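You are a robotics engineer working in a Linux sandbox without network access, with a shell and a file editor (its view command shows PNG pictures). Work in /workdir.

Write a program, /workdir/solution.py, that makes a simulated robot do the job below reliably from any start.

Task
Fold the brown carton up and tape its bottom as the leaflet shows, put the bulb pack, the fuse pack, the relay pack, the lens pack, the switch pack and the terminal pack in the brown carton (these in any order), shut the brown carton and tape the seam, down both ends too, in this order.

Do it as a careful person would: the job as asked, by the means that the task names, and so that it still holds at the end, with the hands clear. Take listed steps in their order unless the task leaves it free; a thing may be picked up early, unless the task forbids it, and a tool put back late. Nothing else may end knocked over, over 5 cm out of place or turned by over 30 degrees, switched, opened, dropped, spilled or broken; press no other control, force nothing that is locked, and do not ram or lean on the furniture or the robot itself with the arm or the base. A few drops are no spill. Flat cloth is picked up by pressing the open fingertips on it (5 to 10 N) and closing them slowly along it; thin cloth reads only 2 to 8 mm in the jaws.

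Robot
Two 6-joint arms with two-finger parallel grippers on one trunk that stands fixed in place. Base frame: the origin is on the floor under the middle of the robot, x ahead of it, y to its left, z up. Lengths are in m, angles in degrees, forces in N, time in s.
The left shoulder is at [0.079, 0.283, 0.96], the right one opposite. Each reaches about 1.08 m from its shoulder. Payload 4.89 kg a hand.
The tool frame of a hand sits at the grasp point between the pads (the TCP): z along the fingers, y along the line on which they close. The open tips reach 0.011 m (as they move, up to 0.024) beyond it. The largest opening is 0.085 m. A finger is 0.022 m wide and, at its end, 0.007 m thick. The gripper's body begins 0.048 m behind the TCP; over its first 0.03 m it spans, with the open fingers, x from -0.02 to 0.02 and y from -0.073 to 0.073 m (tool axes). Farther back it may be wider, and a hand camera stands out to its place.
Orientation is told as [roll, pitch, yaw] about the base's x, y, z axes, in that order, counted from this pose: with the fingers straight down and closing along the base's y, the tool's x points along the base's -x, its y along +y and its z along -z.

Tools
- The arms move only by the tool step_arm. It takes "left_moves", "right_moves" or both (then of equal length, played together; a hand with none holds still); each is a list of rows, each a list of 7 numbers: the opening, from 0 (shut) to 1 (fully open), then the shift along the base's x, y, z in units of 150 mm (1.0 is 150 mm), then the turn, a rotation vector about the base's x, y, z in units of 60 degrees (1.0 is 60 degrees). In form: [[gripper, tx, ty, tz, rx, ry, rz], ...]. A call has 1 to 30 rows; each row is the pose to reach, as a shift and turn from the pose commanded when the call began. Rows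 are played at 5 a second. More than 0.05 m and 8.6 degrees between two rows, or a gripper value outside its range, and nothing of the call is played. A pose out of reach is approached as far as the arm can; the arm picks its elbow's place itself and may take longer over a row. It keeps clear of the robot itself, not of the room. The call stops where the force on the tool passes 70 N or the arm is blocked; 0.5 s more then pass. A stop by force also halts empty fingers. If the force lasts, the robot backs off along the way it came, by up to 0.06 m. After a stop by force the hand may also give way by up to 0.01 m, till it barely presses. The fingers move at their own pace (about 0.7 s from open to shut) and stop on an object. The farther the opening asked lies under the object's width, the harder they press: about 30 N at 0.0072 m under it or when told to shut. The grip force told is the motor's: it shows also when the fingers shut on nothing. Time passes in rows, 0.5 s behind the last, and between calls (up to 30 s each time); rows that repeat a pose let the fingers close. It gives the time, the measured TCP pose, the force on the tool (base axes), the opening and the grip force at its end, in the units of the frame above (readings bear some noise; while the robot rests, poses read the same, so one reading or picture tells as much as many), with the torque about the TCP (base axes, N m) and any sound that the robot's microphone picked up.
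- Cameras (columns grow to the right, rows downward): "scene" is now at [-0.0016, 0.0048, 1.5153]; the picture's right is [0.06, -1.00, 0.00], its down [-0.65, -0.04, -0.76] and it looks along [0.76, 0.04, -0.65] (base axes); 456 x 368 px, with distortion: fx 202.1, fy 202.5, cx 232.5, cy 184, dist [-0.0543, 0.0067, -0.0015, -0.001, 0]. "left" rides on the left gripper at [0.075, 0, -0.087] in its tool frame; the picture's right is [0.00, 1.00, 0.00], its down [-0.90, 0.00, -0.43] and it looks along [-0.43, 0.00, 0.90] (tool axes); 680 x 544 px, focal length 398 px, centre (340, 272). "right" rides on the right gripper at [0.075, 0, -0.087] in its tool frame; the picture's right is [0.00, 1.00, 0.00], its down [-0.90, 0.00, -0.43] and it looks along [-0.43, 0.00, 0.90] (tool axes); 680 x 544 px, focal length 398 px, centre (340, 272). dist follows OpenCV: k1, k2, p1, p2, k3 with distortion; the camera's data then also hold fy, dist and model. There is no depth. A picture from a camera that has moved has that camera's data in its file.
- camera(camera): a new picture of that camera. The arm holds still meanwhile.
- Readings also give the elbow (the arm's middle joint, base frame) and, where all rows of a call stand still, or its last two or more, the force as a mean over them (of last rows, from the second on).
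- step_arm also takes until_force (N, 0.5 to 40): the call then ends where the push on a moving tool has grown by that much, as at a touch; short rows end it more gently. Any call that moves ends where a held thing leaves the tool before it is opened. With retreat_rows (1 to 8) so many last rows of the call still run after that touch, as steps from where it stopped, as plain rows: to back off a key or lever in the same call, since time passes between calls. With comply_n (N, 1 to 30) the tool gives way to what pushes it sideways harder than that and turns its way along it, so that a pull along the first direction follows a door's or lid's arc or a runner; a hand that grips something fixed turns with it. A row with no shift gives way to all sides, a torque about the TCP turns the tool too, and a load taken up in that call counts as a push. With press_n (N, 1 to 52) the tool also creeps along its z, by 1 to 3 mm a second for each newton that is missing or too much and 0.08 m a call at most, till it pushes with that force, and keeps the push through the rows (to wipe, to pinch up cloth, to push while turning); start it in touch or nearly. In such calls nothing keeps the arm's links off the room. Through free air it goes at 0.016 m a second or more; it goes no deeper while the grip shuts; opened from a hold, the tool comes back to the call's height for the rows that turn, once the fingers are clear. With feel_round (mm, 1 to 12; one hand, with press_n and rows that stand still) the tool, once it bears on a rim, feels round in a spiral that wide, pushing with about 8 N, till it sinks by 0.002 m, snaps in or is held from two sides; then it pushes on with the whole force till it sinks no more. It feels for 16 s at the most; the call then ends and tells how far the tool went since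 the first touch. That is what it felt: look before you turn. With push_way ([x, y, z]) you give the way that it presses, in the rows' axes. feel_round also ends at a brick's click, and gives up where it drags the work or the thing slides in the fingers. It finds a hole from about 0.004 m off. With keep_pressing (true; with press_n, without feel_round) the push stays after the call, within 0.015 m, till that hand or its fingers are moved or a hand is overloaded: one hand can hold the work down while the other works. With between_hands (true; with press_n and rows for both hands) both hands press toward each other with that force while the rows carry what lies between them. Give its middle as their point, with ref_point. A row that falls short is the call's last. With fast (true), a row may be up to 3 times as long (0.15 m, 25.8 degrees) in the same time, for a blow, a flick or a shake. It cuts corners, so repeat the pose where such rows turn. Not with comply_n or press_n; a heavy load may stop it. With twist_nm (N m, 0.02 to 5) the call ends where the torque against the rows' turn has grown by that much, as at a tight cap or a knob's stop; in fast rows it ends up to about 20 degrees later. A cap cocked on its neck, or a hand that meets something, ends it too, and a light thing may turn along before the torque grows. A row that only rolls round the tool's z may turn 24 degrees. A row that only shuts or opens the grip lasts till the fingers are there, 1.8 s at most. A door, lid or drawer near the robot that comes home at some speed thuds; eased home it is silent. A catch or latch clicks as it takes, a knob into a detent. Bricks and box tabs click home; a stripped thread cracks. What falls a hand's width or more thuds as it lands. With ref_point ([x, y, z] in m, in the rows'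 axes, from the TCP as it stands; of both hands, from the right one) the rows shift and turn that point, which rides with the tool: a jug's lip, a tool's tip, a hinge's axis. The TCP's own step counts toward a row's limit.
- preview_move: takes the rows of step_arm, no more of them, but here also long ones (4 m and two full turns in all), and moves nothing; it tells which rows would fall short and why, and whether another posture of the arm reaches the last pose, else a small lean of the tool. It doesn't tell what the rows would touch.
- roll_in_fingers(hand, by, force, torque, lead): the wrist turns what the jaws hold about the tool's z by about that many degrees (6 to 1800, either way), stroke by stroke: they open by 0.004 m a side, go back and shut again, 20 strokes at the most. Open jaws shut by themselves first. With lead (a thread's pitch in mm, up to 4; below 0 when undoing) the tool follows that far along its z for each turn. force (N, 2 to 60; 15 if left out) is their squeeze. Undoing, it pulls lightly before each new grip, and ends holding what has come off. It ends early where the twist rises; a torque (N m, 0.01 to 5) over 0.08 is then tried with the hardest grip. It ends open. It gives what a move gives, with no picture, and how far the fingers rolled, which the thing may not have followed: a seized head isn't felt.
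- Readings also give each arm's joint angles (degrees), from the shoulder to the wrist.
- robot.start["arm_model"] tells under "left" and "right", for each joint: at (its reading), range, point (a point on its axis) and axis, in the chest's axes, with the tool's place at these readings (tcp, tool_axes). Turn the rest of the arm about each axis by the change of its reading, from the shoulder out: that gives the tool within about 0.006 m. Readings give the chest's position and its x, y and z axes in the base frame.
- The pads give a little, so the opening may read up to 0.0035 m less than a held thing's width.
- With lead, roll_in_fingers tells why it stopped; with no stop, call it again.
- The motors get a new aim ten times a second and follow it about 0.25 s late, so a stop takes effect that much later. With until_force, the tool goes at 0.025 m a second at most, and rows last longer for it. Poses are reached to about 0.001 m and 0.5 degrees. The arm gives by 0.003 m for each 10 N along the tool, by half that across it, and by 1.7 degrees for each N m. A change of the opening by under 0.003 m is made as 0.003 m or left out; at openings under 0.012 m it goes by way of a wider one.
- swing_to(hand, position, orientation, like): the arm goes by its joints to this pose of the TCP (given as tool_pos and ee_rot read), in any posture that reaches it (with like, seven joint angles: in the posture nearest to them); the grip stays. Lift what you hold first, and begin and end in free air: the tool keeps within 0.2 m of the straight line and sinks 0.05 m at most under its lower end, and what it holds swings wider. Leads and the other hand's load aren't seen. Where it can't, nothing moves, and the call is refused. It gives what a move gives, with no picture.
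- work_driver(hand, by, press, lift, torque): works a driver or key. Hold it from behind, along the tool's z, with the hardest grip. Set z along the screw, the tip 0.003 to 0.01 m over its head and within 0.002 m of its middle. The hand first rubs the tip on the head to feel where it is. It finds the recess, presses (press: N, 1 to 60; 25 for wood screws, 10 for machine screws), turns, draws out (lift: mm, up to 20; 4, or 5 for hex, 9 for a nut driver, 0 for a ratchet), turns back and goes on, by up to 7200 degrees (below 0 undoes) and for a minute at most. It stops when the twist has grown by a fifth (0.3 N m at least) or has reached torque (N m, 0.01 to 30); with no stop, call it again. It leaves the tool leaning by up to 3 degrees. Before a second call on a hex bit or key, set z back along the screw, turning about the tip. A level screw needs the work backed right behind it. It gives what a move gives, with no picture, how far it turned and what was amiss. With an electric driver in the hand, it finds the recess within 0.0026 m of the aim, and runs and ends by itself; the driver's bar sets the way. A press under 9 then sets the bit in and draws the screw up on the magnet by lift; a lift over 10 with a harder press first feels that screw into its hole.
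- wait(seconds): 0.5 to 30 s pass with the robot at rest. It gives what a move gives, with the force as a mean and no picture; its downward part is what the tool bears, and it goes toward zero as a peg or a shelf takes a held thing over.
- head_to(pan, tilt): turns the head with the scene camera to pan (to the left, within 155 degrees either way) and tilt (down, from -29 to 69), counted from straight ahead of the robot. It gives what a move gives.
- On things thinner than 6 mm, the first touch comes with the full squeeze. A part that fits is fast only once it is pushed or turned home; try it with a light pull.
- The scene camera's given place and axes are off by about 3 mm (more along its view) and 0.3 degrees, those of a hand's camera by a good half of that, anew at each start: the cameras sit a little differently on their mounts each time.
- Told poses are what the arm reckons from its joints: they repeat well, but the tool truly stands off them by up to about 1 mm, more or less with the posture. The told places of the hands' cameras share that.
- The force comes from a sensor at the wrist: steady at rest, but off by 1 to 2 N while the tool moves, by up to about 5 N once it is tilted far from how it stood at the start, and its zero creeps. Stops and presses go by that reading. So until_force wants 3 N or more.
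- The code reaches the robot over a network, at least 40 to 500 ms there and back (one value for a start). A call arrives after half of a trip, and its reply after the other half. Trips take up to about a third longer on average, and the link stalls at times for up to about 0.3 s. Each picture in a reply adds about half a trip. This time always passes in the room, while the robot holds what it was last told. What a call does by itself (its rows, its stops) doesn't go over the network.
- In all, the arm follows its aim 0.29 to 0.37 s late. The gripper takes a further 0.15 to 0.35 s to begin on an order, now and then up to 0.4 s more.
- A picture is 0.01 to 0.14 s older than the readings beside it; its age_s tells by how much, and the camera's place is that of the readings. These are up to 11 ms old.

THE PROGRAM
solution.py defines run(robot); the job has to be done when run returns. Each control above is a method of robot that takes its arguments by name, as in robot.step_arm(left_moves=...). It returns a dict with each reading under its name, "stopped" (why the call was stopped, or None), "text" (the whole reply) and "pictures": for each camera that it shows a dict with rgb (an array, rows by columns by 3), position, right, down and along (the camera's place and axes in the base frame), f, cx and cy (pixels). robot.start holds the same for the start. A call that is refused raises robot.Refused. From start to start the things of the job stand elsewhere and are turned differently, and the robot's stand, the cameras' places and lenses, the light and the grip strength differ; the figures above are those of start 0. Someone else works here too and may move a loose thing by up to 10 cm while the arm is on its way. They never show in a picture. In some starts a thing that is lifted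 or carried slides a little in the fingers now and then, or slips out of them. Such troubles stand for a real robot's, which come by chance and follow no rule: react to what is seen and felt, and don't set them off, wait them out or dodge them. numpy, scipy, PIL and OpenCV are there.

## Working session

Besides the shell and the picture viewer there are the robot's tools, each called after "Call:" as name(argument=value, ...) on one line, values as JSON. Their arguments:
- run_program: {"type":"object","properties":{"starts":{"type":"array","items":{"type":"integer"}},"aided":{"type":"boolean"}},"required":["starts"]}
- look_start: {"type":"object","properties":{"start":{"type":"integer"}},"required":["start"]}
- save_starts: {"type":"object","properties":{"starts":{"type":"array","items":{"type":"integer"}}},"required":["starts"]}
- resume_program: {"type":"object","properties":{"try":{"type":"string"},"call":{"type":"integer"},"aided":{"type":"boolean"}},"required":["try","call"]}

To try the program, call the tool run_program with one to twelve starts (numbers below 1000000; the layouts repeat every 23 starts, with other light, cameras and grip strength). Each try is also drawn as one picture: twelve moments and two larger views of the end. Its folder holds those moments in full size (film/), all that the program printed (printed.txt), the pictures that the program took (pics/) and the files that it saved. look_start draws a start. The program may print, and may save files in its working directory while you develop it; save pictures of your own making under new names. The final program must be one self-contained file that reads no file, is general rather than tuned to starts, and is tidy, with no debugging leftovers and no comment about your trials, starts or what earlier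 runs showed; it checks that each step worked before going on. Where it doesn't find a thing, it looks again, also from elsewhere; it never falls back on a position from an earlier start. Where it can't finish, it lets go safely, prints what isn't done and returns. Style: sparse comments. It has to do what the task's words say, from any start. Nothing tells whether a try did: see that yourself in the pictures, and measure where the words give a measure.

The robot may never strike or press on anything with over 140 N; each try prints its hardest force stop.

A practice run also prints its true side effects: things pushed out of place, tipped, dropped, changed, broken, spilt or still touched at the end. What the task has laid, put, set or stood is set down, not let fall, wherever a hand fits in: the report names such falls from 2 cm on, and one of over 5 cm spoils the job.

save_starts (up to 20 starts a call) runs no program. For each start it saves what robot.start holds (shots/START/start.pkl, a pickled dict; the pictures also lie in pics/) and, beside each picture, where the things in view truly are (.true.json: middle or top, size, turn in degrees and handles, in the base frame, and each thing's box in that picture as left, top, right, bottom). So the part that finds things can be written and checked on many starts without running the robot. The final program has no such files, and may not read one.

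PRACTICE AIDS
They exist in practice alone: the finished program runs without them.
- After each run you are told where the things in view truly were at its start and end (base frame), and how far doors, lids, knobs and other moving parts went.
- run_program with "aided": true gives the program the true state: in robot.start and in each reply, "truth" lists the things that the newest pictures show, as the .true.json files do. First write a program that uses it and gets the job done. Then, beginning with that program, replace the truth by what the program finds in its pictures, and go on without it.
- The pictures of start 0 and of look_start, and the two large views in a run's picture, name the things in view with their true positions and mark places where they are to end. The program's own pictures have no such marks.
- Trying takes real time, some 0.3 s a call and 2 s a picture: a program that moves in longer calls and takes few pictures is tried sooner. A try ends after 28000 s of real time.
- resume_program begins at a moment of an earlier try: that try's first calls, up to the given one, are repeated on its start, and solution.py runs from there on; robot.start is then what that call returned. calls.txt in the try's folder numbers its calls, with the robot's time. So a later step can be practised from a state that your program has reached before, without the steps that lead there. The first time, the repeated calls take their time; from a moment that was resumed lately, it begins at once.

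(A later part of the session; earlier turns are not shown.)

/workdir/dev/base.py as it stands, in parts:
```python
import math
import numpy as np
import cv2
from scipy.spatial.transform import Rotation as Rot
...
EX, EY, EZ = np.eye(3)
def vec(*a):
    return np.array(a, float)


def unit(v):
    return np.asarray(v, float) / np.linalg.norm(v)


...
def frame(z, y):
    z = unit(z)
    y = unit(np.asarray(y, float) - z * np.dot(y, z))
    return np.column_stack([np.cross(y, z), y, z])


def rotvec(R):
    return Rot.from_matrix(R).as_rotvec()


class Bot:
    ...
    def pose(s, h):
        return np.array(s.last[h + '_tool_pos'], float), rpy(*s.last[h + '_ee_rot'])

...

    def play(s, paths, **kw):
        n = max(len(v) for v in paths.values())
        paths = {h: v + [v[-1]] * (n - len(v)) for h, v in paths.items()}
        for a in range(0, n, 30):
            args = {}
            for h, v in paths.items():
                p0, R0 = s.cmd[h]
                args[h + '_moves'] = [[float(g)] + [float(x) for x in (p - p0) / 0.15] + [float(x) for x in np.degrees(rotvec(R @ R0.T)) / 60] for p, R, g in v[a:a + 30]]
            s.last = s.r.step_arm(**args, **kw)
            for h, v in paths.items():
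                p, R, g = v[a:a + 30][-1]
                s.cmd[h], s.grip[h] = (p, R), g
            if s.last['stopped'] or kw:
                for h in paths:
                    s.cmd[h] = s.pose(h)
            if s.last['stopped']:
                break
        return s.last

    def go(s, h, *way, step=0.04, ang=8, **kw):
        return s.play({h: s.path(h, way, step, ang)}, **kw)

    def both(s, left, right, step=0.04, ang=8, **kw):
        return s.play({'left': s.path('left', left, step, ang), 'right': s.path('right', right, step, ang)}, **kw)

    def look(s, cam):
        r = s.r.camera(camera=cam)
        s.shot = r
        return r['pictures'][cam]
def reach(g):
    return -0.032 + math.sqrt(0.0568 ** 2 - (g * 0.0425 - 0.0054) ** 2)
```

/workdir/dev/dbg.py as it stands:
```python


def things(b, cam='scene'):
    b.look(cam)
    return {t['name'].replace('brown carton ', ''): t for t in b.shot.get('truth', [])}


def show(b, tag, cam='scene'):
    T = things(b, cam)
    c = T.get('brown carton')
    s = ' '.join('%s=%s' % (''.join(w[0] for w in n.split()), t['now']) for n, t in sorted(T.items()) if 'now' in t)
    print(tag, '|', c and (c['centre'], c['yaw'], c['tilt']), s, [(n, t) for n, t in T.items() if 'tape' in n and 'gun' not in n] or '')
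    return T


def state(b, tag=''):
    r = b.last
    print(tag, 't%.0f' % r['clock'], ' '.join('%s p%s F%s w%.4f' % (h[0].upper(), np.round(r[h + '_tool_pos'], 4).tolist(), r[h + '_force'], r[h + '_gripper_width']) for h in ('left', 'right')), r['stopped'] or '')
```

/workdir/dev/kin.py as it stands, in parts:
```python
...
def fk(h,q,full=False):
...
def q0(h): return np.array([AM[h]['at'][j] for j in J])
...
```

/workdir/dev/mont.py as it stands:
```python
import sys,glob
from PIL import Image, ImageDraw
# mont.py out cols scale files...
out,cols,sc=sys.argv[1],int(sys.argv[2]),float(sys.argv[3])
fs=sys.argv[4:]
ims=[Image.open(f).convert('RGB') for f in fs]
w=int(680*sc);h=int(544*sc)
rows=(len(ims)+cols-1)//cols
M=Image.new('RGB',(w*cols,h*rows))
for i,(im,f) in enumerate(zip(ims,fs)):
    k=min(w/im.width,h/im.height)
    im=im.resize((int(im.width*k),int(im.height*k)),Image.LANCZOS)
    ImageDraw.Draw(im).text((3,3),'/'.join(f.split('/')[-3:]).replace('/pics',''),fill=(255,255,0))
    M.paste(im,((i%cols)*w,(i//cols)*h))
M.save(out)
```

View /workdir/pics/m.png

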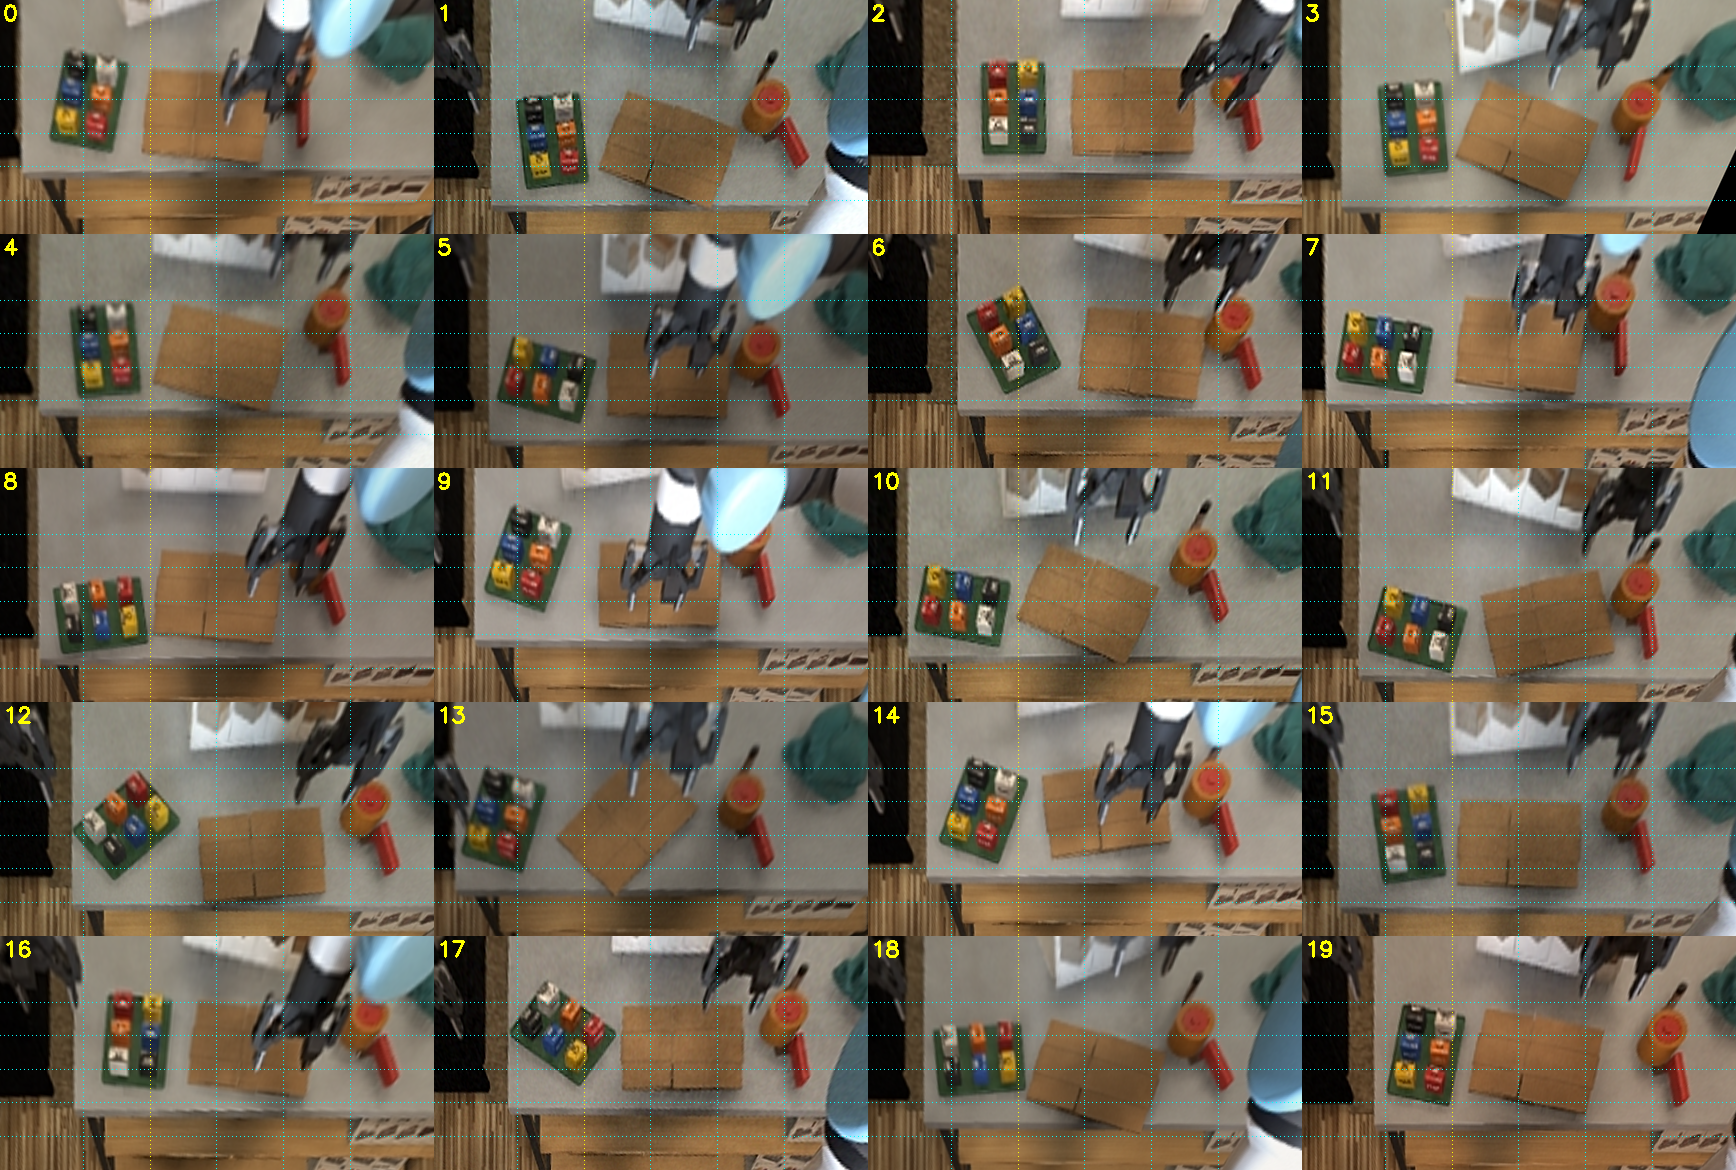

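```bash
cd /workdir/dev && python3 - <<'E'
s=open('base.py').read()
a=s.index("    def play("); b=s.index("    def go(")
s=s[:a]+'''    def play(s, paths, **kw):
        n = max(len(v) for v in paths.values())
        paths = {h: v + [v[-1]] * (n - len(v)) for h, v in paths.items()}
        a = 0
        while a < n:
            args = {}
            for h, v in paths.items():
                p0, R0 = s.cmd[h]
                args[h + '_moves'] = [[float(g)] + [float(x) for x in (p - p0) / 0.15] + [float(x) for x in np.degrees(rotvec(R @ R0.T)) / 60] for p, R, g in v[a:a + 30]]
            s.last = s.r.step_arm(**args, **kw)
            why = s.last['stopped']
            for h, v in paths.items():
                p, R, g = v[a:a + 30][-1]
                s.cmd[h], s.grip[h] = (p, R), g
            if why or 'press_n' in kw:
                for h in s.cmd:
                    if h in paths or why:
                        s.cmd[h] = s.pose(h)
            if why and 'left the tool' in why:
                print('LEFT TOOL', why)
                a += max(1, int(re.search(r'row (\\d+)', why).group(1)) - 1)
                continue
            if why:
                break
            a += 30
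        return s.last

'''+s[b:]
s=s.replace('import math\n','import math\nimport re\n')
s+='''

def sin(d):
    return math.sin(math.radians(d))


def cos(d):
    return math.cos(math.radians(d))


TABLE = 0.72
LONG, SHORT, WALL, FLAP, CARD = 0.21, 0.15, 0.096, 0.076, 0.0036
'''
open('base.py','w').write(s)
E
cat > e8.py <<'E'

def flat(T):
    c = vec(*T['brown carton']['centre']); c[2] = 0.72
    ax = [t for n, t in T.items() if n.endswith('wall')][0]
    y = math.radians(T['brown carton']['yaw'])
    u = -vec(math.cos(y), math.sin(y), 0)
    return c, u, np.cross(EZ, u)


def run(robot):
    b = Bot(robot)
    edge = 0.68
    T = {t['name']: t for t in robot.start['truth']}
    c, u, a = flat(T)
    P = lambda U, A, Z: c + u * U + a * A + EZ * Z
    R = frame(-EZ, u)
    b.go('right', (P(-0.075, 0, 0.1), R, 1), (P(-0.075, 0, 0.03), R, 1))
    b.go('right', (P(-0.075, 0, 0.0), R, 1), step=0.003, until_force=5)
    z = b.cmd['right'][0][2] - 0.72 - 0.005
    b.go('right', (P(-0.075, 0, z), R, 1))
    c = vec(edge + 0.075, -0.07, 0.72); u = EY.copy(); a = -EX
    R = frame(-EZ, u)
    b.go('right', (P(-0.075, 0, z), R, 1), step=0.01, ang=2); state(b, 'drag')
    b.go('right', (P(-0.075, 0, 0.12), R, 1))
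    T = show(b, 'dragged', 'right')
    c, u, a = flat(T)
    tau, gl, gr = 20, 0.85, 0.3
    RL = frame(-EZ * cos(tau) - u * sin(tau), -a)
    def left_at(th, pre):
        n = u * sin(th) + EZ * cos(th)
        corner = P(0.105, 0, CARD) + 0.009 * (-u * cos(th) + EZ * sin(th)) + n * (CARD + max(0, 0.022 * sin(th - tau)) - pre)
        return corner - 0.011 * (u * cos(tau) - EZ * sin(tau)) - RL[:, 2] * reach(gl)
    def RRf(deg):
        z = -EZ * sin(deg) - a * cos(deg)
        return frame(z, np.cross(z, -u))
    def tcpR(tip, R): return tip - R[:, 2] * reach(gr) - R[:, 1] * np.sign(-R[2, 1]) * gr * 0.0425
    RR = RRf(35); U = -0.08
    b.both([(left_at(2, -0.08), RL, gl), (left_at(2, -0.01), RL, gl)], [(tcpR(P(U, 0.15, 0.1), RR), RR, gr), (tcpR(P(U, 0.133, 0.0065), RR), RR, gr)])
    b.go('left', (left_at(2, 0.008),), step=0.004); state(b, 'press')
    b.go('right', *[(tcpR(P(U, A, Z), RR),) for A, Z in ((0.120, 0.0065), (0.116, 0.011), (0.105, 0.012), (0.098, 0.016), (0.098, 0.026))], step=0.003); state(b, 'scoop')
    show(b, 'scoop', 'right')
    def right_at(th, pitch):
        R = RRf(pitch)
        crease = P(U + SHORT * (1 - cos(th)), 0.048, CARD * 1.5 + SHORT * sin(th))
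        return crease - R[:, 2] * (0.076 - 0.028 + reach(0)), R
    b.go('right', (*right_at(8, 20), 0.15), step=0.004, ang=3); state(b, 'pre')
    b.go('right', (None, None, 0), (None,), (None,)); state(b, 'pinch')
    show(b, 'pinch', 'right')
    for ths in ((12, 16, 20, 25, 30), (35, 40, 45, 50), (55, 60, 65, 70, 75, 80)):
        b.both([(left_at(th, max(0.001, 0.008 - th * 0.00015)),) for th in ths], [right_at(th + 1, max(0, 20 - (th - 8) * 0.4)) for th in ths], step=0.008); state(b, 'arc %d' % ths[-1]); print(b.last['right_moment'])
        show(b, 'arc', 'right')
    b.both([(b.cmd['left'][0] + u * 0.02 + EZ * 0.03,), (b.cmd['left'][0] + u * 0.05 + EZ * 0.12,)], [(None, None, 0.4), (None,), (None,), (b.cmd['right'][0] + a * 0.07,)], step=0.02)
    show(b, 'released', 'right')
    robot.wait(seconds=10)
    show(b, 'released', 'scene')
E
cat base.py dbg.py e8.py > ../solution.py
```

```text
(no output)
```

Call:
run_program(starts=[0], aided=true)

```text
start 0: the program ran to its end; ended at 48 s after 24 calls; force stops 0; side effects: post carton back bottom is still touched; picture: runs/010_start0/film.png
truly, at the start (base frame, m): brown carton middle [0.843, -0.094, 0.722], turned -97.0 degrees; bulb pack middle [0.807, 0.234, 0.742], turned -99.0 degrees; brown carton inside top [0.802, -0.089, 0.798], turned -97.0 degrees; fuse pack middle [0.79, 0.15, 0.742], turned -104.0 degrees; relay pack middle [0.885, 0.219, 0.742], turned -100.0 degrees; lens pack middle [0.869, 0.135, 0.742], turned -97.0 degrees; switch pack middle [0.964, 0.204, 0.742], turned -103.0 degrees; terminal pack middle [0.947, 0.12, 0.742], turned -101.0 degrees; brown carton back bottom flap middle [0.74, -0.232, 0.731], turned to 0.0 degrees (shut 90.0, open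 0.0); brown carton right bottom flap middle [0.74, -0.263, 0.724], turned to -0.0 degrees (shut 90.0, open 0.0); brown carton front bottom flap middle [0.758, -0.083, 0.722], turned to 0.0 degrees (shut 90.0, open 0.0); brown carton left bottom flap middle [0.765, -0.054, 0.728], turned to 0.0 degrees (shut 90.0, open 0.0); brown carton back wall middle [0.826, -0.242, 0.731], turned to 178.0 degrees (shut 90.0, open 0.0); green packing tray middle [0.877, 0.177, 0.726], turned -101.0 degrees; brown carton left wall middle [0.847, -0.064, 0.728], turned to 2.0 degrees (shut 90.0, open 0.0); brown carton back top flap middle [0.911, -0.253, 0.731], turned to 0.0 degrees (shut 90.0, open 0.0)
truly, at the end (base frame, m): brown carton middle [0.692, -0.006, 0.733], turned -98.0 degrees; bulb pack middle [0.807, 0.234, 0.742], turned -99.0 degrees; brown carton inside top [0.659, -0.001, 0.814], turned -98.0 degrees; fuse pack middle [0.79, 0.15, 0.742], turned -104.0 degrees; relay pack middle [0.885, 0.219, 0.742], turned -100.0 degrees; lens pack middle [0.869, 0.135, 0.742], turned -97.0 degrees; switch pack middle [0.964, 0.204, 0.742], turned -103.0 degrees; terminal pack middle [0.947, 0.12, 0.742], turned -101.0 degrees; brown carton back bottom flap middle [0.604, -0.102, 0.854], turned to -5.0 degrees (shut 90.0, open 0.0); brown carton left top flap middle [0.787, 0.034, 0.779], turned to -0.6 degrees (shut 90.0, open 0.0); brown carton left wall middle [0.706, 0.045, 0.788], turned to 44.1 degrees (shut 90.0, open 0.0); brown carton left bottom flap middle [0.625, 0.057, 0.798], turned to -0.0 degrees (shut 90.0, open 0.0); brown carton front bottom flap middle [0.607, 0.007, 0.743], turned to 0.0 degrees (shut 90.0, open 0.0); brown carton back wall middle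 [0.689, -0.114, 0.841], turned to 135.9 degrees (shut 90.0, open 0.0); brown carton front top flap middle [0.777, -0.018, 0.725], turned to 2.1 degrees (shut 90.0, open 0.0); brown carton right wall middle [0.675, -0.165, 0.786], turned to 44.1 degrees (shut 90.0, open 0.0)
truly, parts that move: brown carton back bottom flap turns from 90 (shut) to 0 (open) degrees: 0 at the start, -18 to 0.4 on the way, -5 at the end; brown carton right bottom flap turns from 90 (shut) to 0 (open) degrees: -0 at the start, -0 to -0 on the way, -0 at the end; brown carton front bottom flap turns from 90 (shut) to 0 (open) degrees: 0 at the start, 0 to 0 on the way, 0 at the end; brown carton left bottom flap turns from 90 (shut) to 0 (open) degrees: 0 at the start, 0 to 0 on the way, -0 at the end; brown carton back wall turns from 90 (shut) to 0 (open) degrees: 178 at the start, 100.4 to 178 on the way, 135.9 at the end; brown carton left wall turns from 90 (shut) to 0 (open) degrees: 2 at the start, 2 to 79.6 on the way, 44.1 at the end; brown carton back top flap turns from 90 (shut) to 0 (open) degrees: 0 at the start, 0 to 0 on the way, 0 at the end; brown carton front top flap turns from 90 (shut) to 0 (open) degrees: 0 at the start, 0 to 2.1 on the way, 2.1 at the end
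drag t8 L p[0.7064, 0.3743, 1.0026] F[-0.4, 0.0, -0.1] w0.0851 R p[0.757, -0.1453, 0.7429] F[3.6, -0.3, 7.1] w0.0861 
dragged | ([0.763, -0.072, 0.722], -91.0, 0) bbf=0.0 btf=0.0 bw=178.0 fbf=0.0 ftf=0.0 lbf=0.0 ltf=0.0 lw=2.0 
press t15 L p[0.7649, 0.0191, 0.7448] F[-0.5, 0.7, 13.9] w0.0739 R p[0.6155, -0.1494, 0.7509] F[-1.8, -0.5, -3.7] w0.0256 
scoop t20 L p[0.7664, 0.0191, 0.7457] F[0.7, 1.0, 14.6] w0.0742 R p[0.6506, -0.1499, 0.7698] F[-2.3, 0.3, -5.9] w0.0259 
scoop | ([0.769, -0.072, 0.729], -89.0, 4) bbf=-5.3 bw=174.6 fbf=0.0 ftf=0.0 lbf=0.0 ltf=0.0 lw=5.4 rbf=-0.0 
pre t22 L p[0.7665, 0.0193, 0.7458] F[0.2, 1.5, 15.0] w0.0742 R p[0.6452, -0.148, 0.7706] F[-1.4, -1.4, -5.7] w0.0112 
pinch t24 L p[0.7661, 0.0193, 0.7454] F[0.0, 2.3, 14.2] w0.0742 R p[0.6452, -0.1487, 0.7713] F[-1.6, -4.0, -4.5] w0.0038 
pinch | ([0.768, -0.072, 0.722], -89.0, 0) bbf=-18.0 bw=172.2 fbf=0.0 ftf=0.0 lbf=0.0 ltf=0.0 lw=7.8 rbf=-0.0 
LEFT TOOL stopped in row 7 (left hand): the held thing left the tool; the commanded pose is now the measured one
arc 30 t27 L p[0.7656, 0.0241, 0.7531] F[0.4, 4.8, 6.0] w0.0733 R p[0.6425, -0.1295, 0.8167] F[-2.4, -5.4, -6.6] w0.0035 
[-0.31, -0.7, 0.07]
arc | ([0.767, -0.071, 0.723], -90.0, 1) bbf=-10.3 bw=151.3 fbf=0.0 ftf=1.3 lbf=0.0 ltf=-0.6 lw=28.7 rbf=-0.0 
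arc 50 t30 L p[0.7655, 0.0344, 0.7607] F[1.1, 4.7, 5.3] w0.0733 R p[0.6419, -0.0952, 0.8464] F[-1.7, -4.8, -6.0] w0.0035 
[-0.27, -0.49, 0.14]
arc | ([0.767, -0.068, 0.724], -90.0, 1) bbf=-2.9 bw=131.8 fbf=0.0 ftf=1.4 lbf=0.0 ltf=-0.6 lw=48.2 rbf=-0.0 
arc 80 t33 L p[0.7663, 0.0501, 0.7562] F[2.6, 3.9, 2.4] w0.0733 R p[0.6426, -0.0235, 0.8749] F[-3.6, -4.7, -2.3] w0.0035 
[-0.2, -0.62, 0.11]
arc | ([0.769, -0.071, 0.723], -90.0, 1) bbf=0.4 bw=100.4 fbf=0.0 ftf=1.3 lbf=0.0 ltf=-0.6 lw=79.6 
released | ([0.692, -0.006, 0.733], -98.0, 6) bbf=-5.0 bw=135.8 fbf=0.0 ftf=2.1 lbf=-0.0 ltf=-0.6 lw=44.2 rw=44.2 
released | ([0.692, -0.006, 0.733], -98.0, 7) bbf=-5.0 bw=135.9 fbf=0.0 ftf=2.1 lbf=-0.0 ltf=-0.6 lw=44.1 rw=44.1
```

```bash
cd /workdir/dev && cat ../runs/010_start0/calls.txt | tr '\n' ';'; python3 - <<'E'
s=open('e8.py').read()
i=s.index("    b.both([(b.cmd['left'][0] + u * 0.02")
s=s[:i]+'''    ths = (70, 60, 50, 45, 40)
    b.both([(left_at(th, 0),) for th in ths], [right_at(th, 0) for th in ths], step=0.008); state(b, 'back')
    b.go('left', (b.cmd['left'][0] + u * 0.02 + EZ * 0.03,), (b.cmd['left'][0] + u * 0.05 + EZ * 0.15,)); state(b, 'left off')
    show(b, 'left off', 'right')
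    b.go('right', (None, None, 0.6), (None,), (None,)); state(b, 'open')
    show(b, 'open', 'right')
    b.go('right', (b.cmd['right'][0] - EZ * 0.01,), (b.cmd['right'][0] + a * 0.07 - EZ * 0.01,), step=0.02)
    T = show(b, 'released', 'right')
    th = 180 - T['back wall']['now']
    c, u, a = flat(T)
    def grips(th, lift=0.0, back=0.0, s=0.075):
        d = -u * cos(th) + EZ * sin(th); n = u * sin(th) + EZ * cos(th)
        R = frame(-a, n)
        o = a * (0.048 + 0.076 - 0.03 + reach(0) + back) + EZ * lift
        return (P(0.105, 0, CARD) + d * s + n * CARD / 2 + o, R), (P(-0.105, 0, CARD) + d * s - n * CARD / 2 + o, R)
    L, R_ = grips(th, back=0.08)
    b.go('right', (*R_, 0.4))
    b.go('left', (L[0] + EZ * 0.1 + a * 0.05, L[1], 0.4), (*L, 0.4))
    L, R_ = grips(th)
    b.both([L], [R_], step=0.015); state(b, 'in')
    b.both([(None, None, 0)] * 4, [(None, None, 0)] * 4); state(b, 'pinch')
    show(b, 'pinch', 'scene')
    def to(th0, th1):
        G = [grips(t, lift=0.02) for t in np.linspace(th0, th1, int(abs(th1 - th0) / 5) + 2)]
        b.both([g[0] for g in G], [g[1] for g in G], step=0.01)
        state(b, 'at %d' % th1); print('    ', b.last['left_moment'], b.last['right_moment'])
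    for t in (60, 90, 110, 90, 70, 90, 130, 110, 90, 70):
        to(th, t); th = t
        if t in (110, 130): show(b, 'at', 'scene')
'''
open('e9.py','w').write(s)
E
cat base.py dbg.py e9.py > ../solution.py
```

```text
1 2.8 s step_arm;2 4.3 s step_arm;3 5.2 s step_arm;4 7.8 s step_arm;5 9.2 s step_arm;6 9.3 s camera;7 13.5 s step_arm;8 15.3 s step_arm;9 19.9 s step_arm;10 20.0 s camera;11 21.9 s step_arm;12 23.6 s step_arm;13 23.8 s camera;14 25.7 s step_arm;15 27.2 s step_arm;16 27.4 s camera;17 29.8 s step_arm;18 30.0 s camera;19 33.2 s step_arm;20 33.3 s camera;21 36.5 s step_arm;22 36.7 s camera;23 47.4 s wait;24 47.5 s camera;
```

Call:
run_program(starts=[0], aided=true)

```text
start 0: the program ran to its end; ended at 76 s after 45 calls; force stops 0; side effects: post carton back bottom is still touched; picture: runs/011_start0/film.png
truly, at the start (base frame, m): brown carton middle [0.843, -0.094, 0.722], turned -97.0 degrees; bulb pack middle [0.807, 0.234, 0.742], turned -99.0 degrees; brown carton inside top [0.802, -0.089, 0.798], turned -97.0 degrees; fuse pack middle [0.79, 0.15, 0.742], turned -104.0 degrees; relay pack middle [0.885, 0.219, 0.742], turned -100.0 degrees; lens pack middle [0.869, 0.135, 0.742], turned -97.0 degrees; switch pack middle [0.964, 0.204, 0.742], turned -103.0 degrees; terminal pack middle [0.947, 0.12, 0.742], turned -101.0 degrees; brown carton back bottom flap middle [0.74, -0.232, 0.731], turned to 0.0 degrees (shut 90.0, open 0.0); brown carton right bottom flap middle [0.74, -0.263, 0.724], turned to -0.0 degrees (shut 90.0, open 0.0); brown carton front bottom flap middle [0.758, -0.083, 0.722], turned to 0.0 degrees (shut 90.0, open 0.0); brown carton left bottom flap middle [0.765, -0.054, 0.728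], turned to 0.0 degrees (shut 90.0, open 0.0); brown carton back wall middle [0.826, -0.242, 0.731], turned to 178.0 degrees (shut 90.0, open 0.0); green packing tray middle [0.877, 0.177, 0.726], turned -101.0 degrees; brown carton left wall middle [0.847, -0.064, 0.728], turned to 2.0 degrees (shut 90.0, open 0.0); brown carton back top flap middle [0.911, -0.253, 0.731], turned to 0.0 degrees (shut 90.0, open 0.0)
truly, at the end (base frame, m): brown carton middle [0.771, -0.086, 0.778], turned -93.0 degrees; bulb pack middle [0.807, 0.234, 0.742], turned -99.0 degrees; brown carton inside top [0.721, -0.052, 0.842], turned -93.0 degrees; fuse pack middle [0.79, 0.15, 0.742], turned -104.0 degrees; relay pack middle [0.885, 0.219, 0.742], turned -100.0 degrees; lens pack middle [0.869, 0.135, 0.742], turned -97.0 degrees; switch pack middle [0.964, 0.204, 0.742], turned -103.0 degrees; terminal pack middle [0.947, 0.12, 0.742], turned -101.0 degrees; brown carton back bottom flap middle [0.672, -0.169, 0.897], turned to -2.8 degrees (shut 90.0, open 0.0); brown carton front bottom flap middle [0.685, -0.087, 0.768], turned to -0.8 degrees (shut 90.0, open 0.0); brown carton left bottom flap middle [0.687, -0.033, 0.787], turned to 0.0 degrees (shut 90.0, open 0.0); brown carton right bottom flap middle [0.678, -0.223, 0.878], turned to 0.9 degrees (shut 90.0, open 0.0); brown carton back wall middle [0.758, -0.169, 0.905], turned to 151.1 degrees (shut 90.0, open 0.0); brown carton left wall middle [0.769, -0.032, 0.796], turned to 28.9 degrees (shut 90.0, open 0.0); brown carton right wall middle [0.76, -0.223, 0.887], turned to 28.9 degrees (shut 90.0, open 0.0); brown carton left top flap middle [0.851, -0.031, 0.805], turned to -0.6 degrees (shut 90.0, open 0.0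)
truly, parts that move: brown carton back bottom flap turns from 90 (shut) to 0 (open) degrees: 0 at the start, -18 to 0.1 on the way, -2.8 at the end; brown carton right bottom flap turns from 90 (shut) to 0 (open) degrees: -0 at the start, -0 to 1 on the way, 0.9 at the end; brown carton front bottom flap turns from 90 (shut) to 0 (open) degrees: 0 at the start, -2.3 to 1 on the way, -0.8 at the end; brown carton left bottom flap turns from 90 (shut) to 0 (open) degrees: 0 at the start, 0 to 0 on the way, 0 at the end; brown carton back wall turns from 90 (shut) to 0 (open) degrees: 178 at the start, 100.5 to 178 on the way, 151.1 at the end; brown carton left wall turns from 90 (shut) to 0 (open) degrees: 2 at the start, 2 to 79.5 on the way, 28.9 at the end; brown carton back top flap turns from 90 (shut) to 0 (open) degrees: 0 at the start, 0 to 0 on the way, 0 at the end; brown carton front top flap turns from 90 (shut) to 0 (open) degrees: 0 at the start, 0 to 1.8 on the way, 1 at the end
 ltf=-0.6 lw=27.3 rbf=-0.0 rw=27.3 
released | ([0.771, -0.073, 0.722], -91.0, 0) bbf=-3.2 bw=152.7 fbf=0.1 lbf=0.0 ltf=-0.6 lw=27.3 rbf=-0.0 
in t51 L p[0.6263, -0.0318, 0.8018] F[-13.9, 1.6, 9.2] w0.0346 R p[0.6579, -0.1305, 0.8023] F[14.8, -3.3, -13.0] w0.0339 
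pinch t53 L p[0.6268, -0.032, 0.802] F[-14.6, 2.0, 9.4] w0.0000 R p[0.6584, -0.1306, 0.8027] F[14.8, -3.6, -7.8] w0.0035 
pinch | ([0.775, -0.057, 0.756], -93.0, 18) bbf=-1.4 btf=0.0 bw=153.7 fbf=0.8 lbf=0.0 lw=26.3 rbf=1.0 rw=26.3 
at 60 t56 L p[0.6336, -0.0013, 0.8485] F[1.0, 1.5, -6.9] w0.0000 R p[0.6536, -0.1013, 0.8586] F[-0.2, -3.7, 1.8] w0.0035 
     [0.28, -0.39, -0.23] [0.28, -0.07, 0.44]
at 90 t58 L p[0.6328, 0.0395, 0.8496] F[1.4, 10.5, -30.6] w0.0000 R p[0.6536, -0.0666, 0.8786] F[-1.3, -13.8, 29.0] w0.0035 
     [1.81, -1.93, -0.83] [1.25, 1.69, 1.19]
at 110 t61 L p[0.6346, 0.0614, 0.8539] F[1.8, 0.4, 0.5] w0.0000 R p[0.653, -0.0415, 0.8749] F[-4.9, -14.2, 23.9] w0.0061 
     [-0.07, 0.11, -0.09] [0.59, -1.18, 0.3]
at | ([0.766, -0.009, 0.809], -91.0, 55) bbf=-3.6 btf=0.0 bw=176.4 fbf=-2.0 lbf=0.0 lw=3.6 rbf=1.0 rw=3.6 
at 90 t63 L p[0.635, 0.036, 0.8606] F[3.1, 2.4, 6.8] w0.0000 R p[0.6535, -0.0642, 0.8668] F[-2.0, -3.6, -10.4] w0.0035 
     [-0.43, 0.5, -0.21] [-0.26, -1.12, 0.52]
at 70 t65 L p[0.6345, 0.0113, 0.8653] F[4.1, 1.3, 33.0] w0.0000 R p[0.6521, -0.0897, 0.856] F[-2.8, -3.2, -37.5] w0.0035 
     [-1.79, 2.16, -0.05] [-1.69, -3.19, 0.6]
at 90 t67 L p[0.6355, 0.0382, 0.8601] F[4.1, 8.0, 4.9] w0.0000 R p[0.6541, -0.0659, 0.8726] F[-2.6, -10.6, -6.9] w0.0035 
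     [-0.28, 0.35, -0.44] [-0.35, -1.16, 0.95]
at 130 t70 L p[0.6338, 0.0842, 0.8391] F[-0.1, 1.6, -4.0] w0.0000 R p[0.6539, -0.019, 0.8736] F[-6.0, -15.5, 39.3] w0.0112 
     [0.06, -0.19, -0.24] [0.9, -1.04, 0.3]
at | ([0.767, -0.004, 0.814], -93.0, 61) bbf=-2.6 bw=174.9 fbf=-2.3 ftf=1.0 lbf=0.0 lw=5.1 rbf=0.9 rw=5.1 
at 110 t72 L p[0.6349, 0.0618, 0.8534] F[2.0, 0.9, 0.1] w0.0000 R p[0.655, -0.0368, 0.8706] F[-0.6, -0.5, -0.7] w0.0045 
     [-0.08, 0.09, -0.16] [0.47, -0.81, 0.42]
at | ([0.766, -0.015, 0.814], -92.0, 60) bbf=-4.0 bw=177.0 fbf=-2.0 ftf=1.0 lbf=0.0 lw=3.1 rbf=0.9 rw=3.1 
at 90 t74 L p[0.6348, 0.0365, 0.8606] F[2.8, 3.4, 6.5] w0.0000 R p[0.6536, -0.0642, 0.8661] F[-2.0, -3.7, -10.8] w0.0035 
     [-0.43, 0.48, -0.33] [-0.3, -1.04, 0.54]
at 70 t76 L p[0.6347, 0.0113, 0.8652] F[3.5, 2.6, 33.1] w0.0000 R p[0.6521, -0.0903, 0.8563] F[-2.7, -3.2, -38.1] w0.0035 
     [-1.79, 2.17, -0.22] [-1.69, -3.22, 0.51]
```

```bash
cd /workdir && sed -n 13,24p runs/011_start0/printed.txt | cut -c1-250; sed -n 19,34p runs/011_start0/calls.txt | tr '\n' ';'; python3 dev/mont.py pics/m.png 3 0.7 $(ls runs/011_start0/pics/*.png | tail -n 6)
```

```text
arc 50 t30 L p[0.7658, 0.0344, 0.761] F[0.8, 4.9, 5.7] w0.0733 R p[0.6419, -0.095, 0.8463] F[-1.9, -4.7, -6.2] w0.0035 
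[-0.27, -0.51, 0.22]
arc | ([0.766, -0.068, 0.724], -90.0, 2) bbf=-2.7 bw=132.1 fbf=0.0 ftf=1.5 lbf=0.0 ltf=-0.6 lw=48.0 rbf=-0.0 
arc 80 t33 L p[0.7661, 0.05, 0.7566] F[2.2, 3.8, 2.7] w0.0733 R p[0.6426, -0.0237, 0.8746] F[-3.5, -4.9, -2.9] w0.0035 
[-0.2, -0.63, 0.15]
arc | ([0.769, -0.07, 0.723], -90.0, 1) bbf=0.1 bw=100.5 fbf=0.0 ftf=1.3 lbf=0.0 ltf=-0.6 lw=79.5 
back t37 L p[0.7643, 0.0278, 0.7564] F[0.8, 0.8, 0.0] w0.0723 R p[0.6414, -0.1143, 0.8219] F[-1.3, -1.9, -4.1] w0.0035 
left off t39 L p[0.7655, 0.0783, 0.9064] F[0.7, -0.2, -0.3] w0.0723 R p[0.6415, -0.1147, 0.8215] F[-0.9, -1.8, -4.4] w0.0035 
left off | ([0.77, -0.073, 0.722], -91.0, 0) bbf=-0.7 bw=140.8 fbf=0.1 lbf=0.0 ltf=-0.6 lw=39.2 rbf=-0.0 rw=39.2 
open t42 L p[0.7657, 0.0782, 0.9064] F[0.7, 0.0, -0.5] w0.0723 R p[0.6415, -0.1146, 0.8216] F[-1.2, -2.2, -4.0] w0.0512 
open | ([0.771, -0.073, 0.722], -91.0, 0) bbf=-3.2 bw=152.7 fbf=0.1 lbf=0.0 ltf=-0.6 lw=27.3 rbf=-0.0 rw=27.3 
released | ([0.771, -0.073, 0.722], -91.0, 0) bbf=-3.2 bw=152.7 fbf=0.1 lbf=0.0 ltf=-0.6 lw=27.3 rbf=-0.0 
19 33.2 s step_arm;20 33.3 s camera;21 37.4 s step_arm;22 39.1 s step_arm;23 39.3 s camera;24 41.7 s step_arm;25 41.8 s camera;26 43.7 s step_arm;27 43.8 s camera;28 45.2 s step_arm;29 48.8 s step_arm;30 50.8 s step_arm;31 53.0 s step_arm;32 53.1 s camera;33 55.8 s step_arm;34 58.1 s step_arm;
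```

View /workdir/pics/m.png

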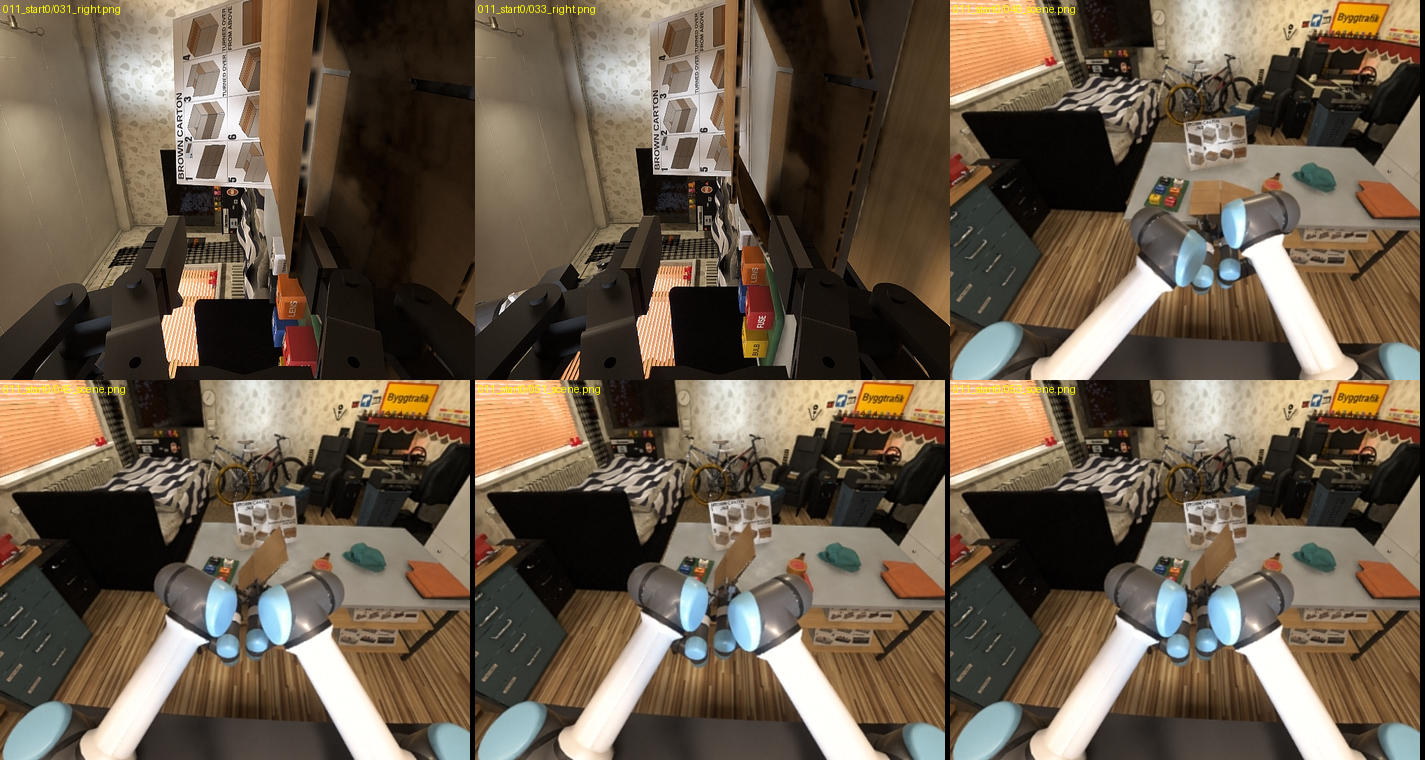

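```bash
cd /workdir/dev && python3 - <<'E'
s=open('base.py').read()
s=s.replace("""            if why or 'press_n' in kw:""","""            if not why and any(np.linalg.norm(s.pose(h)[0] - s.cmd[h][0]) > 0.012 for h in paths):
                print('SHORT', [l for l in s.last['text'].split('\\n') if not re.match(r'(left|right)_(ee|for|mom|grip|elb)|chest|head|clock', l)])
            if why or 'press_n' in kw:""")
open('base.py','w').write(s)
s=open('e9.py').read()
i=s.index("    T = show(b, 'released', 'right')")
h=s[:s.index("def run")]+'''def run(robot):
    b = Bot(robot)
    P = lambda U, A, Z: c + u * U + a * A + EZ * Z
    print(b.last['text'])
'''
s=h+s[i:]
s=s[:s.index("    b.go('left', (L[0] + EZ")]+"    print(R_, b.last['text'])\n"
open('e10.py','w').write(s)
E
cat base.py dbg.py e10.py > ../solution.py
```

```text
(no output)
```

Call:
resume_program(try="011_start0", call=26, aided=true)

```text
start 0: the program ran to its end; ended at 45 s after 2 calls; force stops 0; side effects: none; picture: runs/012_start0/film.png
truly, at the start (base frame, m): brown carton middle [0.843, -0.094, 0.722], turned -97.0 degrees; bulb pack middle [0.807, 0.234, 0.742], turned -99.0 degrees; brown carton inside top [0.802, -0.089, 0.798], turned -97.0 degrees; fuse pack middle [0.79, 0.15, 0.742], turned -104.0 degrees; relay pack middle [0.885, 0.219, 0.742], turned -100.0 degrees; lens pack middle [0.869, 0.135, 0.742], turned -97.0 degrees; switch pack middle [0.964, 0.204, 0.742], turned -103.0 degrees; terminal pack middle [0.947, 0.12, 0.742], turned -101.0 degrees; brown carton back bottom flap middle [0.74, -0.232, 0.731], turned to 0.0 degrees (shut 90.0, open 0.0); brown carton right bottom flap middle [0.74, -0.263, 0.724], turned to -0.0 degrees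 (shut 90.0, open 0.0); brown carton front bottom flap middle [0.758, -0.083, 0.722], turned to 0.0 degrees (shut 90.0, open 0.0); brown carton left bottom flap middle [0.765, -0.054, 0.728], turned to 0.0 degrees (shut 90.0, open 0.0); brown carton back wall middle [0.826, -0.242, 0.731], turned to 178.0 degrees (shut 90.0, open 0.0); green packing tray middle [0.877, 0.177, 0.726], turned -101.0 degrees; brown carton left wall middle [0.847, -0.064, 0.728], turned to 2.0 degrees (shut 90.0, open 0.0); brown carton back top flap middle [0.911, -0.253, 0.731], turned to 0.0 degrees (shut 90.0, open 0.0)
truly, at the end (base frame, m): brown carton middle [0.771, -0.073, 0.722], turned -91.0 degrees; bulb pack middle [0.807, 0.234, 0.742], turned -99.0 degrees; brown carton inside top [0.729, -0.072, 0.798], turned -91.0 degrees; fuse pack middle [0.79, 0.15, 0.742], turned -104.0 degrees; relay pack middle [0.885, 0.219, 0.742], turned -100.0 degrees; lens pack middle [0.869, 0.135, 0.742], turned -97.0 degrees; switch pack middle [0.964, 0.204, 0.742], turned -103.0 degrees; terminal pack middle [0.947, 0.12, 0.742], turned -101.0 degrees; brown carton back bottom flap middle [0.682, -0.204, 0.797], turned to -3.2 degrees (shut 90.0, open 0.0); brown carton front bottom flap middle [0.685, -0.071, 0.722], turned to 0.1 degrees (shut 90.0, open 0.0); brown carton left bottom flap middle [0.689, -0.032, 0.76], turned to 0.0 degrees (shut 90.0, open 0.0); brown carton right bottom flap middle [0.685, -0.244, 0.756], turned to -0.0 degrees (shut 90.0, open 0.0); brown carton left wall middle [0.772, -0.033, 0.76], turned to 27.3 degrees (shut 90.0, open 0.0); brown carton left top flap middle [0.854, -0.035, 0.76], turned to -0.6 degrees (shut 90.0, open 0.0); brown carton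 back wall middle [0.768, -0.206, 0.794], turned to 152.7 degrees (shut 90.0, open 0.0); brown carton right wall middle [0.768, -0.245, 0.756], turned to 27.3 degrees (shut 90.0, open 0.0)
truly, parts that move: brown carton back bottom flap turns from 90 (shut) to 0 (open) degrees: 0 at the start, -18 to 0.1 on the way, -3.2 at the end; brown carton right bottom flap turns from 90 (shut) to 0 (open) degrees: -0 at the start, -0 to -0 on the way, -0 at the end; brown carton front bottom flap turns from 90 (shut) to 0 (open) degrees: 0 at the start, 0 to 0.1 on the way, 0.1 at the end; brown carton left bottom flap turns from 90 (shut) to 0 (open) degrees: 0 at the start, 0 to 0 on the way, 0 at the end; brown carton back wall turns from 90 (shut) to 0 (open) degrees: 178 at the start, 100.5 to 178 on the way, 152.7 at the end; brown carton left wall turns from 90 (shut) to 0 (open) degrees: 2 at the start, 2 to 79.5 on the way, 27.3 at the end; brown carton back top flap turns from 90 (shut) to 0 (open) degrees: 0 at the start, 0 to 0 on the way, 0 at the end; brown carton front top flap turns from 90 (shut) to 0 (open) degrees: 0 at the start, 0 to 1.8 on the way, 1.3 at the end
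clock: 43.7
left_tool_pos: [0.7657, 0.078, 0.9064]
left_ee_rot: [0.0, -20.2, -91.1]
left_force: [0.6, -0.1, -0.4]
left_moment: [0.02, 0.04, -0.02]
left_gripper_width: 0.0723
left_gripper_force: 0.2
left_joint angles: [9.8, 41.2, 0.0, 71.6, 116.0, 70.0, -80.7]
left_elbow: [0.335, 0.3649, 1.28]
right_tool_pos: [0.5713, -0.114, 0.812]
right_ee_rot: [-89.9, 0.0, 88.9]
right_force: [-1.0, -1.9, -3.9]
right_moment: [-0.1, -0.65, 0.31]
right_gripper_width: 0.0512
right_gripper_force: 0.0
right_joint angles: [30.0, 70.2, 0.0, 111.5, 271.5, 121.1, -89.9]
right_elbow: [0.4028, -0.2141, 1.1039]
right joints allow a turn about the tool's z of: [260.0, -80.0]
chest position: [0.0, -0.0, 0.9602]
chest axes: [[1.0, 0.0, 0.0], [0.0, 1.0, 0.0], [0.0, 0.0, 1.0]]
head pan, tilt: [3.3, 40.7]
released | ([0.771, -0.073, 0.722], -91.0, 0) bbf=-3.2 bw=152.7 fbf=0.1 lbf=0.0 ltf=-0.6 lw=27.3 rbf=-0.0 
SHORT ['left_tool_pos: [0.7658, 0.0779, 0.9064]', 'left_joint angles: [9.8, 41.2, 0.0, 71.6, 116.0, 70.0, -80.7]', 'right_tool_pos: [0.5728, -0.1277, 0.8051]', 'right_joint angles: [28.3, 70.9, 0.0, 112.5, 272.6, 119.6, -70.6]', 'right hand out of reach, approached as far as the arm can: row 3 (row 3: joint 4 at its end (1 is at the shoulder); short by 0.005 m and 4.0 degrees)', "right joints allow a turn about the tool's z of: [240.0, -100.0]"]
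(array([ 0.56947746, -0.24198054,  0.75639921]), array([[ 0.01550851,  0.00800454,  0.9998477 ],
       [ 0.88848189,  0.4585797 , -0.01745241],
       [-0.45864955,  0.88861723, -0.        ]])) clock: 45.2
left_tool_pos: [0.7658, 0.0779, 0.9064]
left_ee_rot: [0.0, -20.2, -91.1]
left_force: [0.8, -0.1, -0.5]
left_moment: [0.02, 0.06, -0.04]
left_gripper_width: 0.0723
left_gripper_force: 0.0
left_joint angles: [9.8, 41.2, 0.0, 71.6, 116.0, 70.0, -80.7]
left_elbow: [0.335, 0.3649, 1.28]
right_tool_pos: [0.5728, -0.1277, 0.8051]
right_ee_rot: [-89.3, -19.1, 88.4]
right_force: [-1.1, -2.0, -3.7]
right_moment: [-0.1, -0.62, 0.35]
right_gripper_width: 0.0339
right_gripper_force: 0.0
right_joint angles: [28.3, 70.9, 0.0, 112.5, 272.6, 119.6, -70.6]
right_elbow: [0.4101, -0.2239, 1.099]
right hand out of reach, approached as far as the arm can: row 3 (row 3: joint 4 at its end (1 is at the shoulder); short by 0.005 m and 4.0 degrees)
right joints allow a turn about the tool's z of: [240.0, -100.0]
chest position: [0.0, -0.0, 0.9602]
chest axes: [[1.0, 0.0, 0.0], [0.0, 1.0, 0.0], [0.0, 0.0, 1.0]]
head pan, tilt: [3.3, 40.7]
```

```bash
cd /workdir/dev && cat >> base.py <<'E'


SIDE = {'left': 1, 'right': -1}
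LIMITS = np.array([[-170, 170], [-95, 112], [2, 164], [-66, 273], [-170, 170], [-175, 175]])


def joints(h, p, R, flip=False):
    """Joint angles and link points (elbow up) for a tool pose, or None out of reach."""
    k = SIDE[h]
    base = vec(0.06, 0.42 * k, 0.96)
    wrist = p - 0.242 * R[:, 2]
    d = wrist - base
    r = math.hypot(d[0], d[1])
    if r < 0.14:
        return None
    head = math.atan2(d[1], d[0]) + k * math.asin(0.134 / r)
    fwd, n = vec(math.cos(head), math.sin(head), 0), vec(-math.sin(head), math.cos(head), 0)
    f = unit(np.cross(R[:, 2], n)) * (-1 if flip else 1)
    w1 = wrist - 0.1 * f
    x, z = (w1 - base) @ fwd, w1[2] - base[2]
    c = (x * x + z * z - 0.425 ** 2 - 0.392 ** 2) / (2 * 0.425 * 0.392)
    if abs(c) > 1:
        return None
    bend = math.acos(c)
    lift = math.atan2(x, z) - math.atan2(0.392 * math.sin(bend), 0.425 + 0.392 * c)
    q4 = (math.degrees(lift + bend + math.atan2(f[2], f @ fwd)) + 76) % 360 - 76
    q5 = math.degrees(math.atan2(R[:, 2] @ np.cross(n, f), -k * (R[:, 2] @ n)))
    q6 = -k * math.degrees(math.atan2(f @ R[:, 1], -(f @ R[:, 0])))
    q = vec(-k * math.degrees(head), math.degrees(lift), math.degrees(bend), q4, q5, q6)
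    elbow = base + 0.425 * (fwd * math.sin(lift) + EZ * math.cos(lift))
    return q, dict(base=base, n=n * k, elbow=elbow, w1=w1, wrist=wrist)
E
python3 - <<'E'
from kin import *
from base import *
rng=np.random.default_rng(0)
for h in ('left','right'):
    for _ in range(4):
        q=q0(h)+rng.uniform(-1,1,6)*[30,20,20,100,60,150]
        if _==3: q[4]*=-1
        P,T=fk(h,q)
        r=joints(h,P,T,flip=_==3)
        print(h,q.round(0),(r[0]-q).round(1))
E
```

```text
left [  0.  13.  66.  10. 128. 116.] [-0.  0.  0.  0.  0. -0.]
left [  -1.   31.   86.  193.  128. -157.] [0. 0. 0. 0. 0. 0.]
left [ 14.   3.  94.  41. 134.   5.] [0. 0. 0. 0. 0. 0.]
left [ -20.   19.   66.   31. -110.   36.] [-0.  0.  0.  0.  0.  0.]
right [ 15.   8. 123. 211. 112.  53.] [-0.  0. -0. -0.  0. -0.]
right [ 20.   8.  88. 159.  93. -49.] [-0.  0. -0.  0. -0. -0.]
right [  8.  28. 120.  87.  99. -45.] [-0.  0.  0.  0.  0. -0.]
right [ 14.   6.  98. 193. -57.  45.] [-0. -0.  0.  0. -0. -0.]
```

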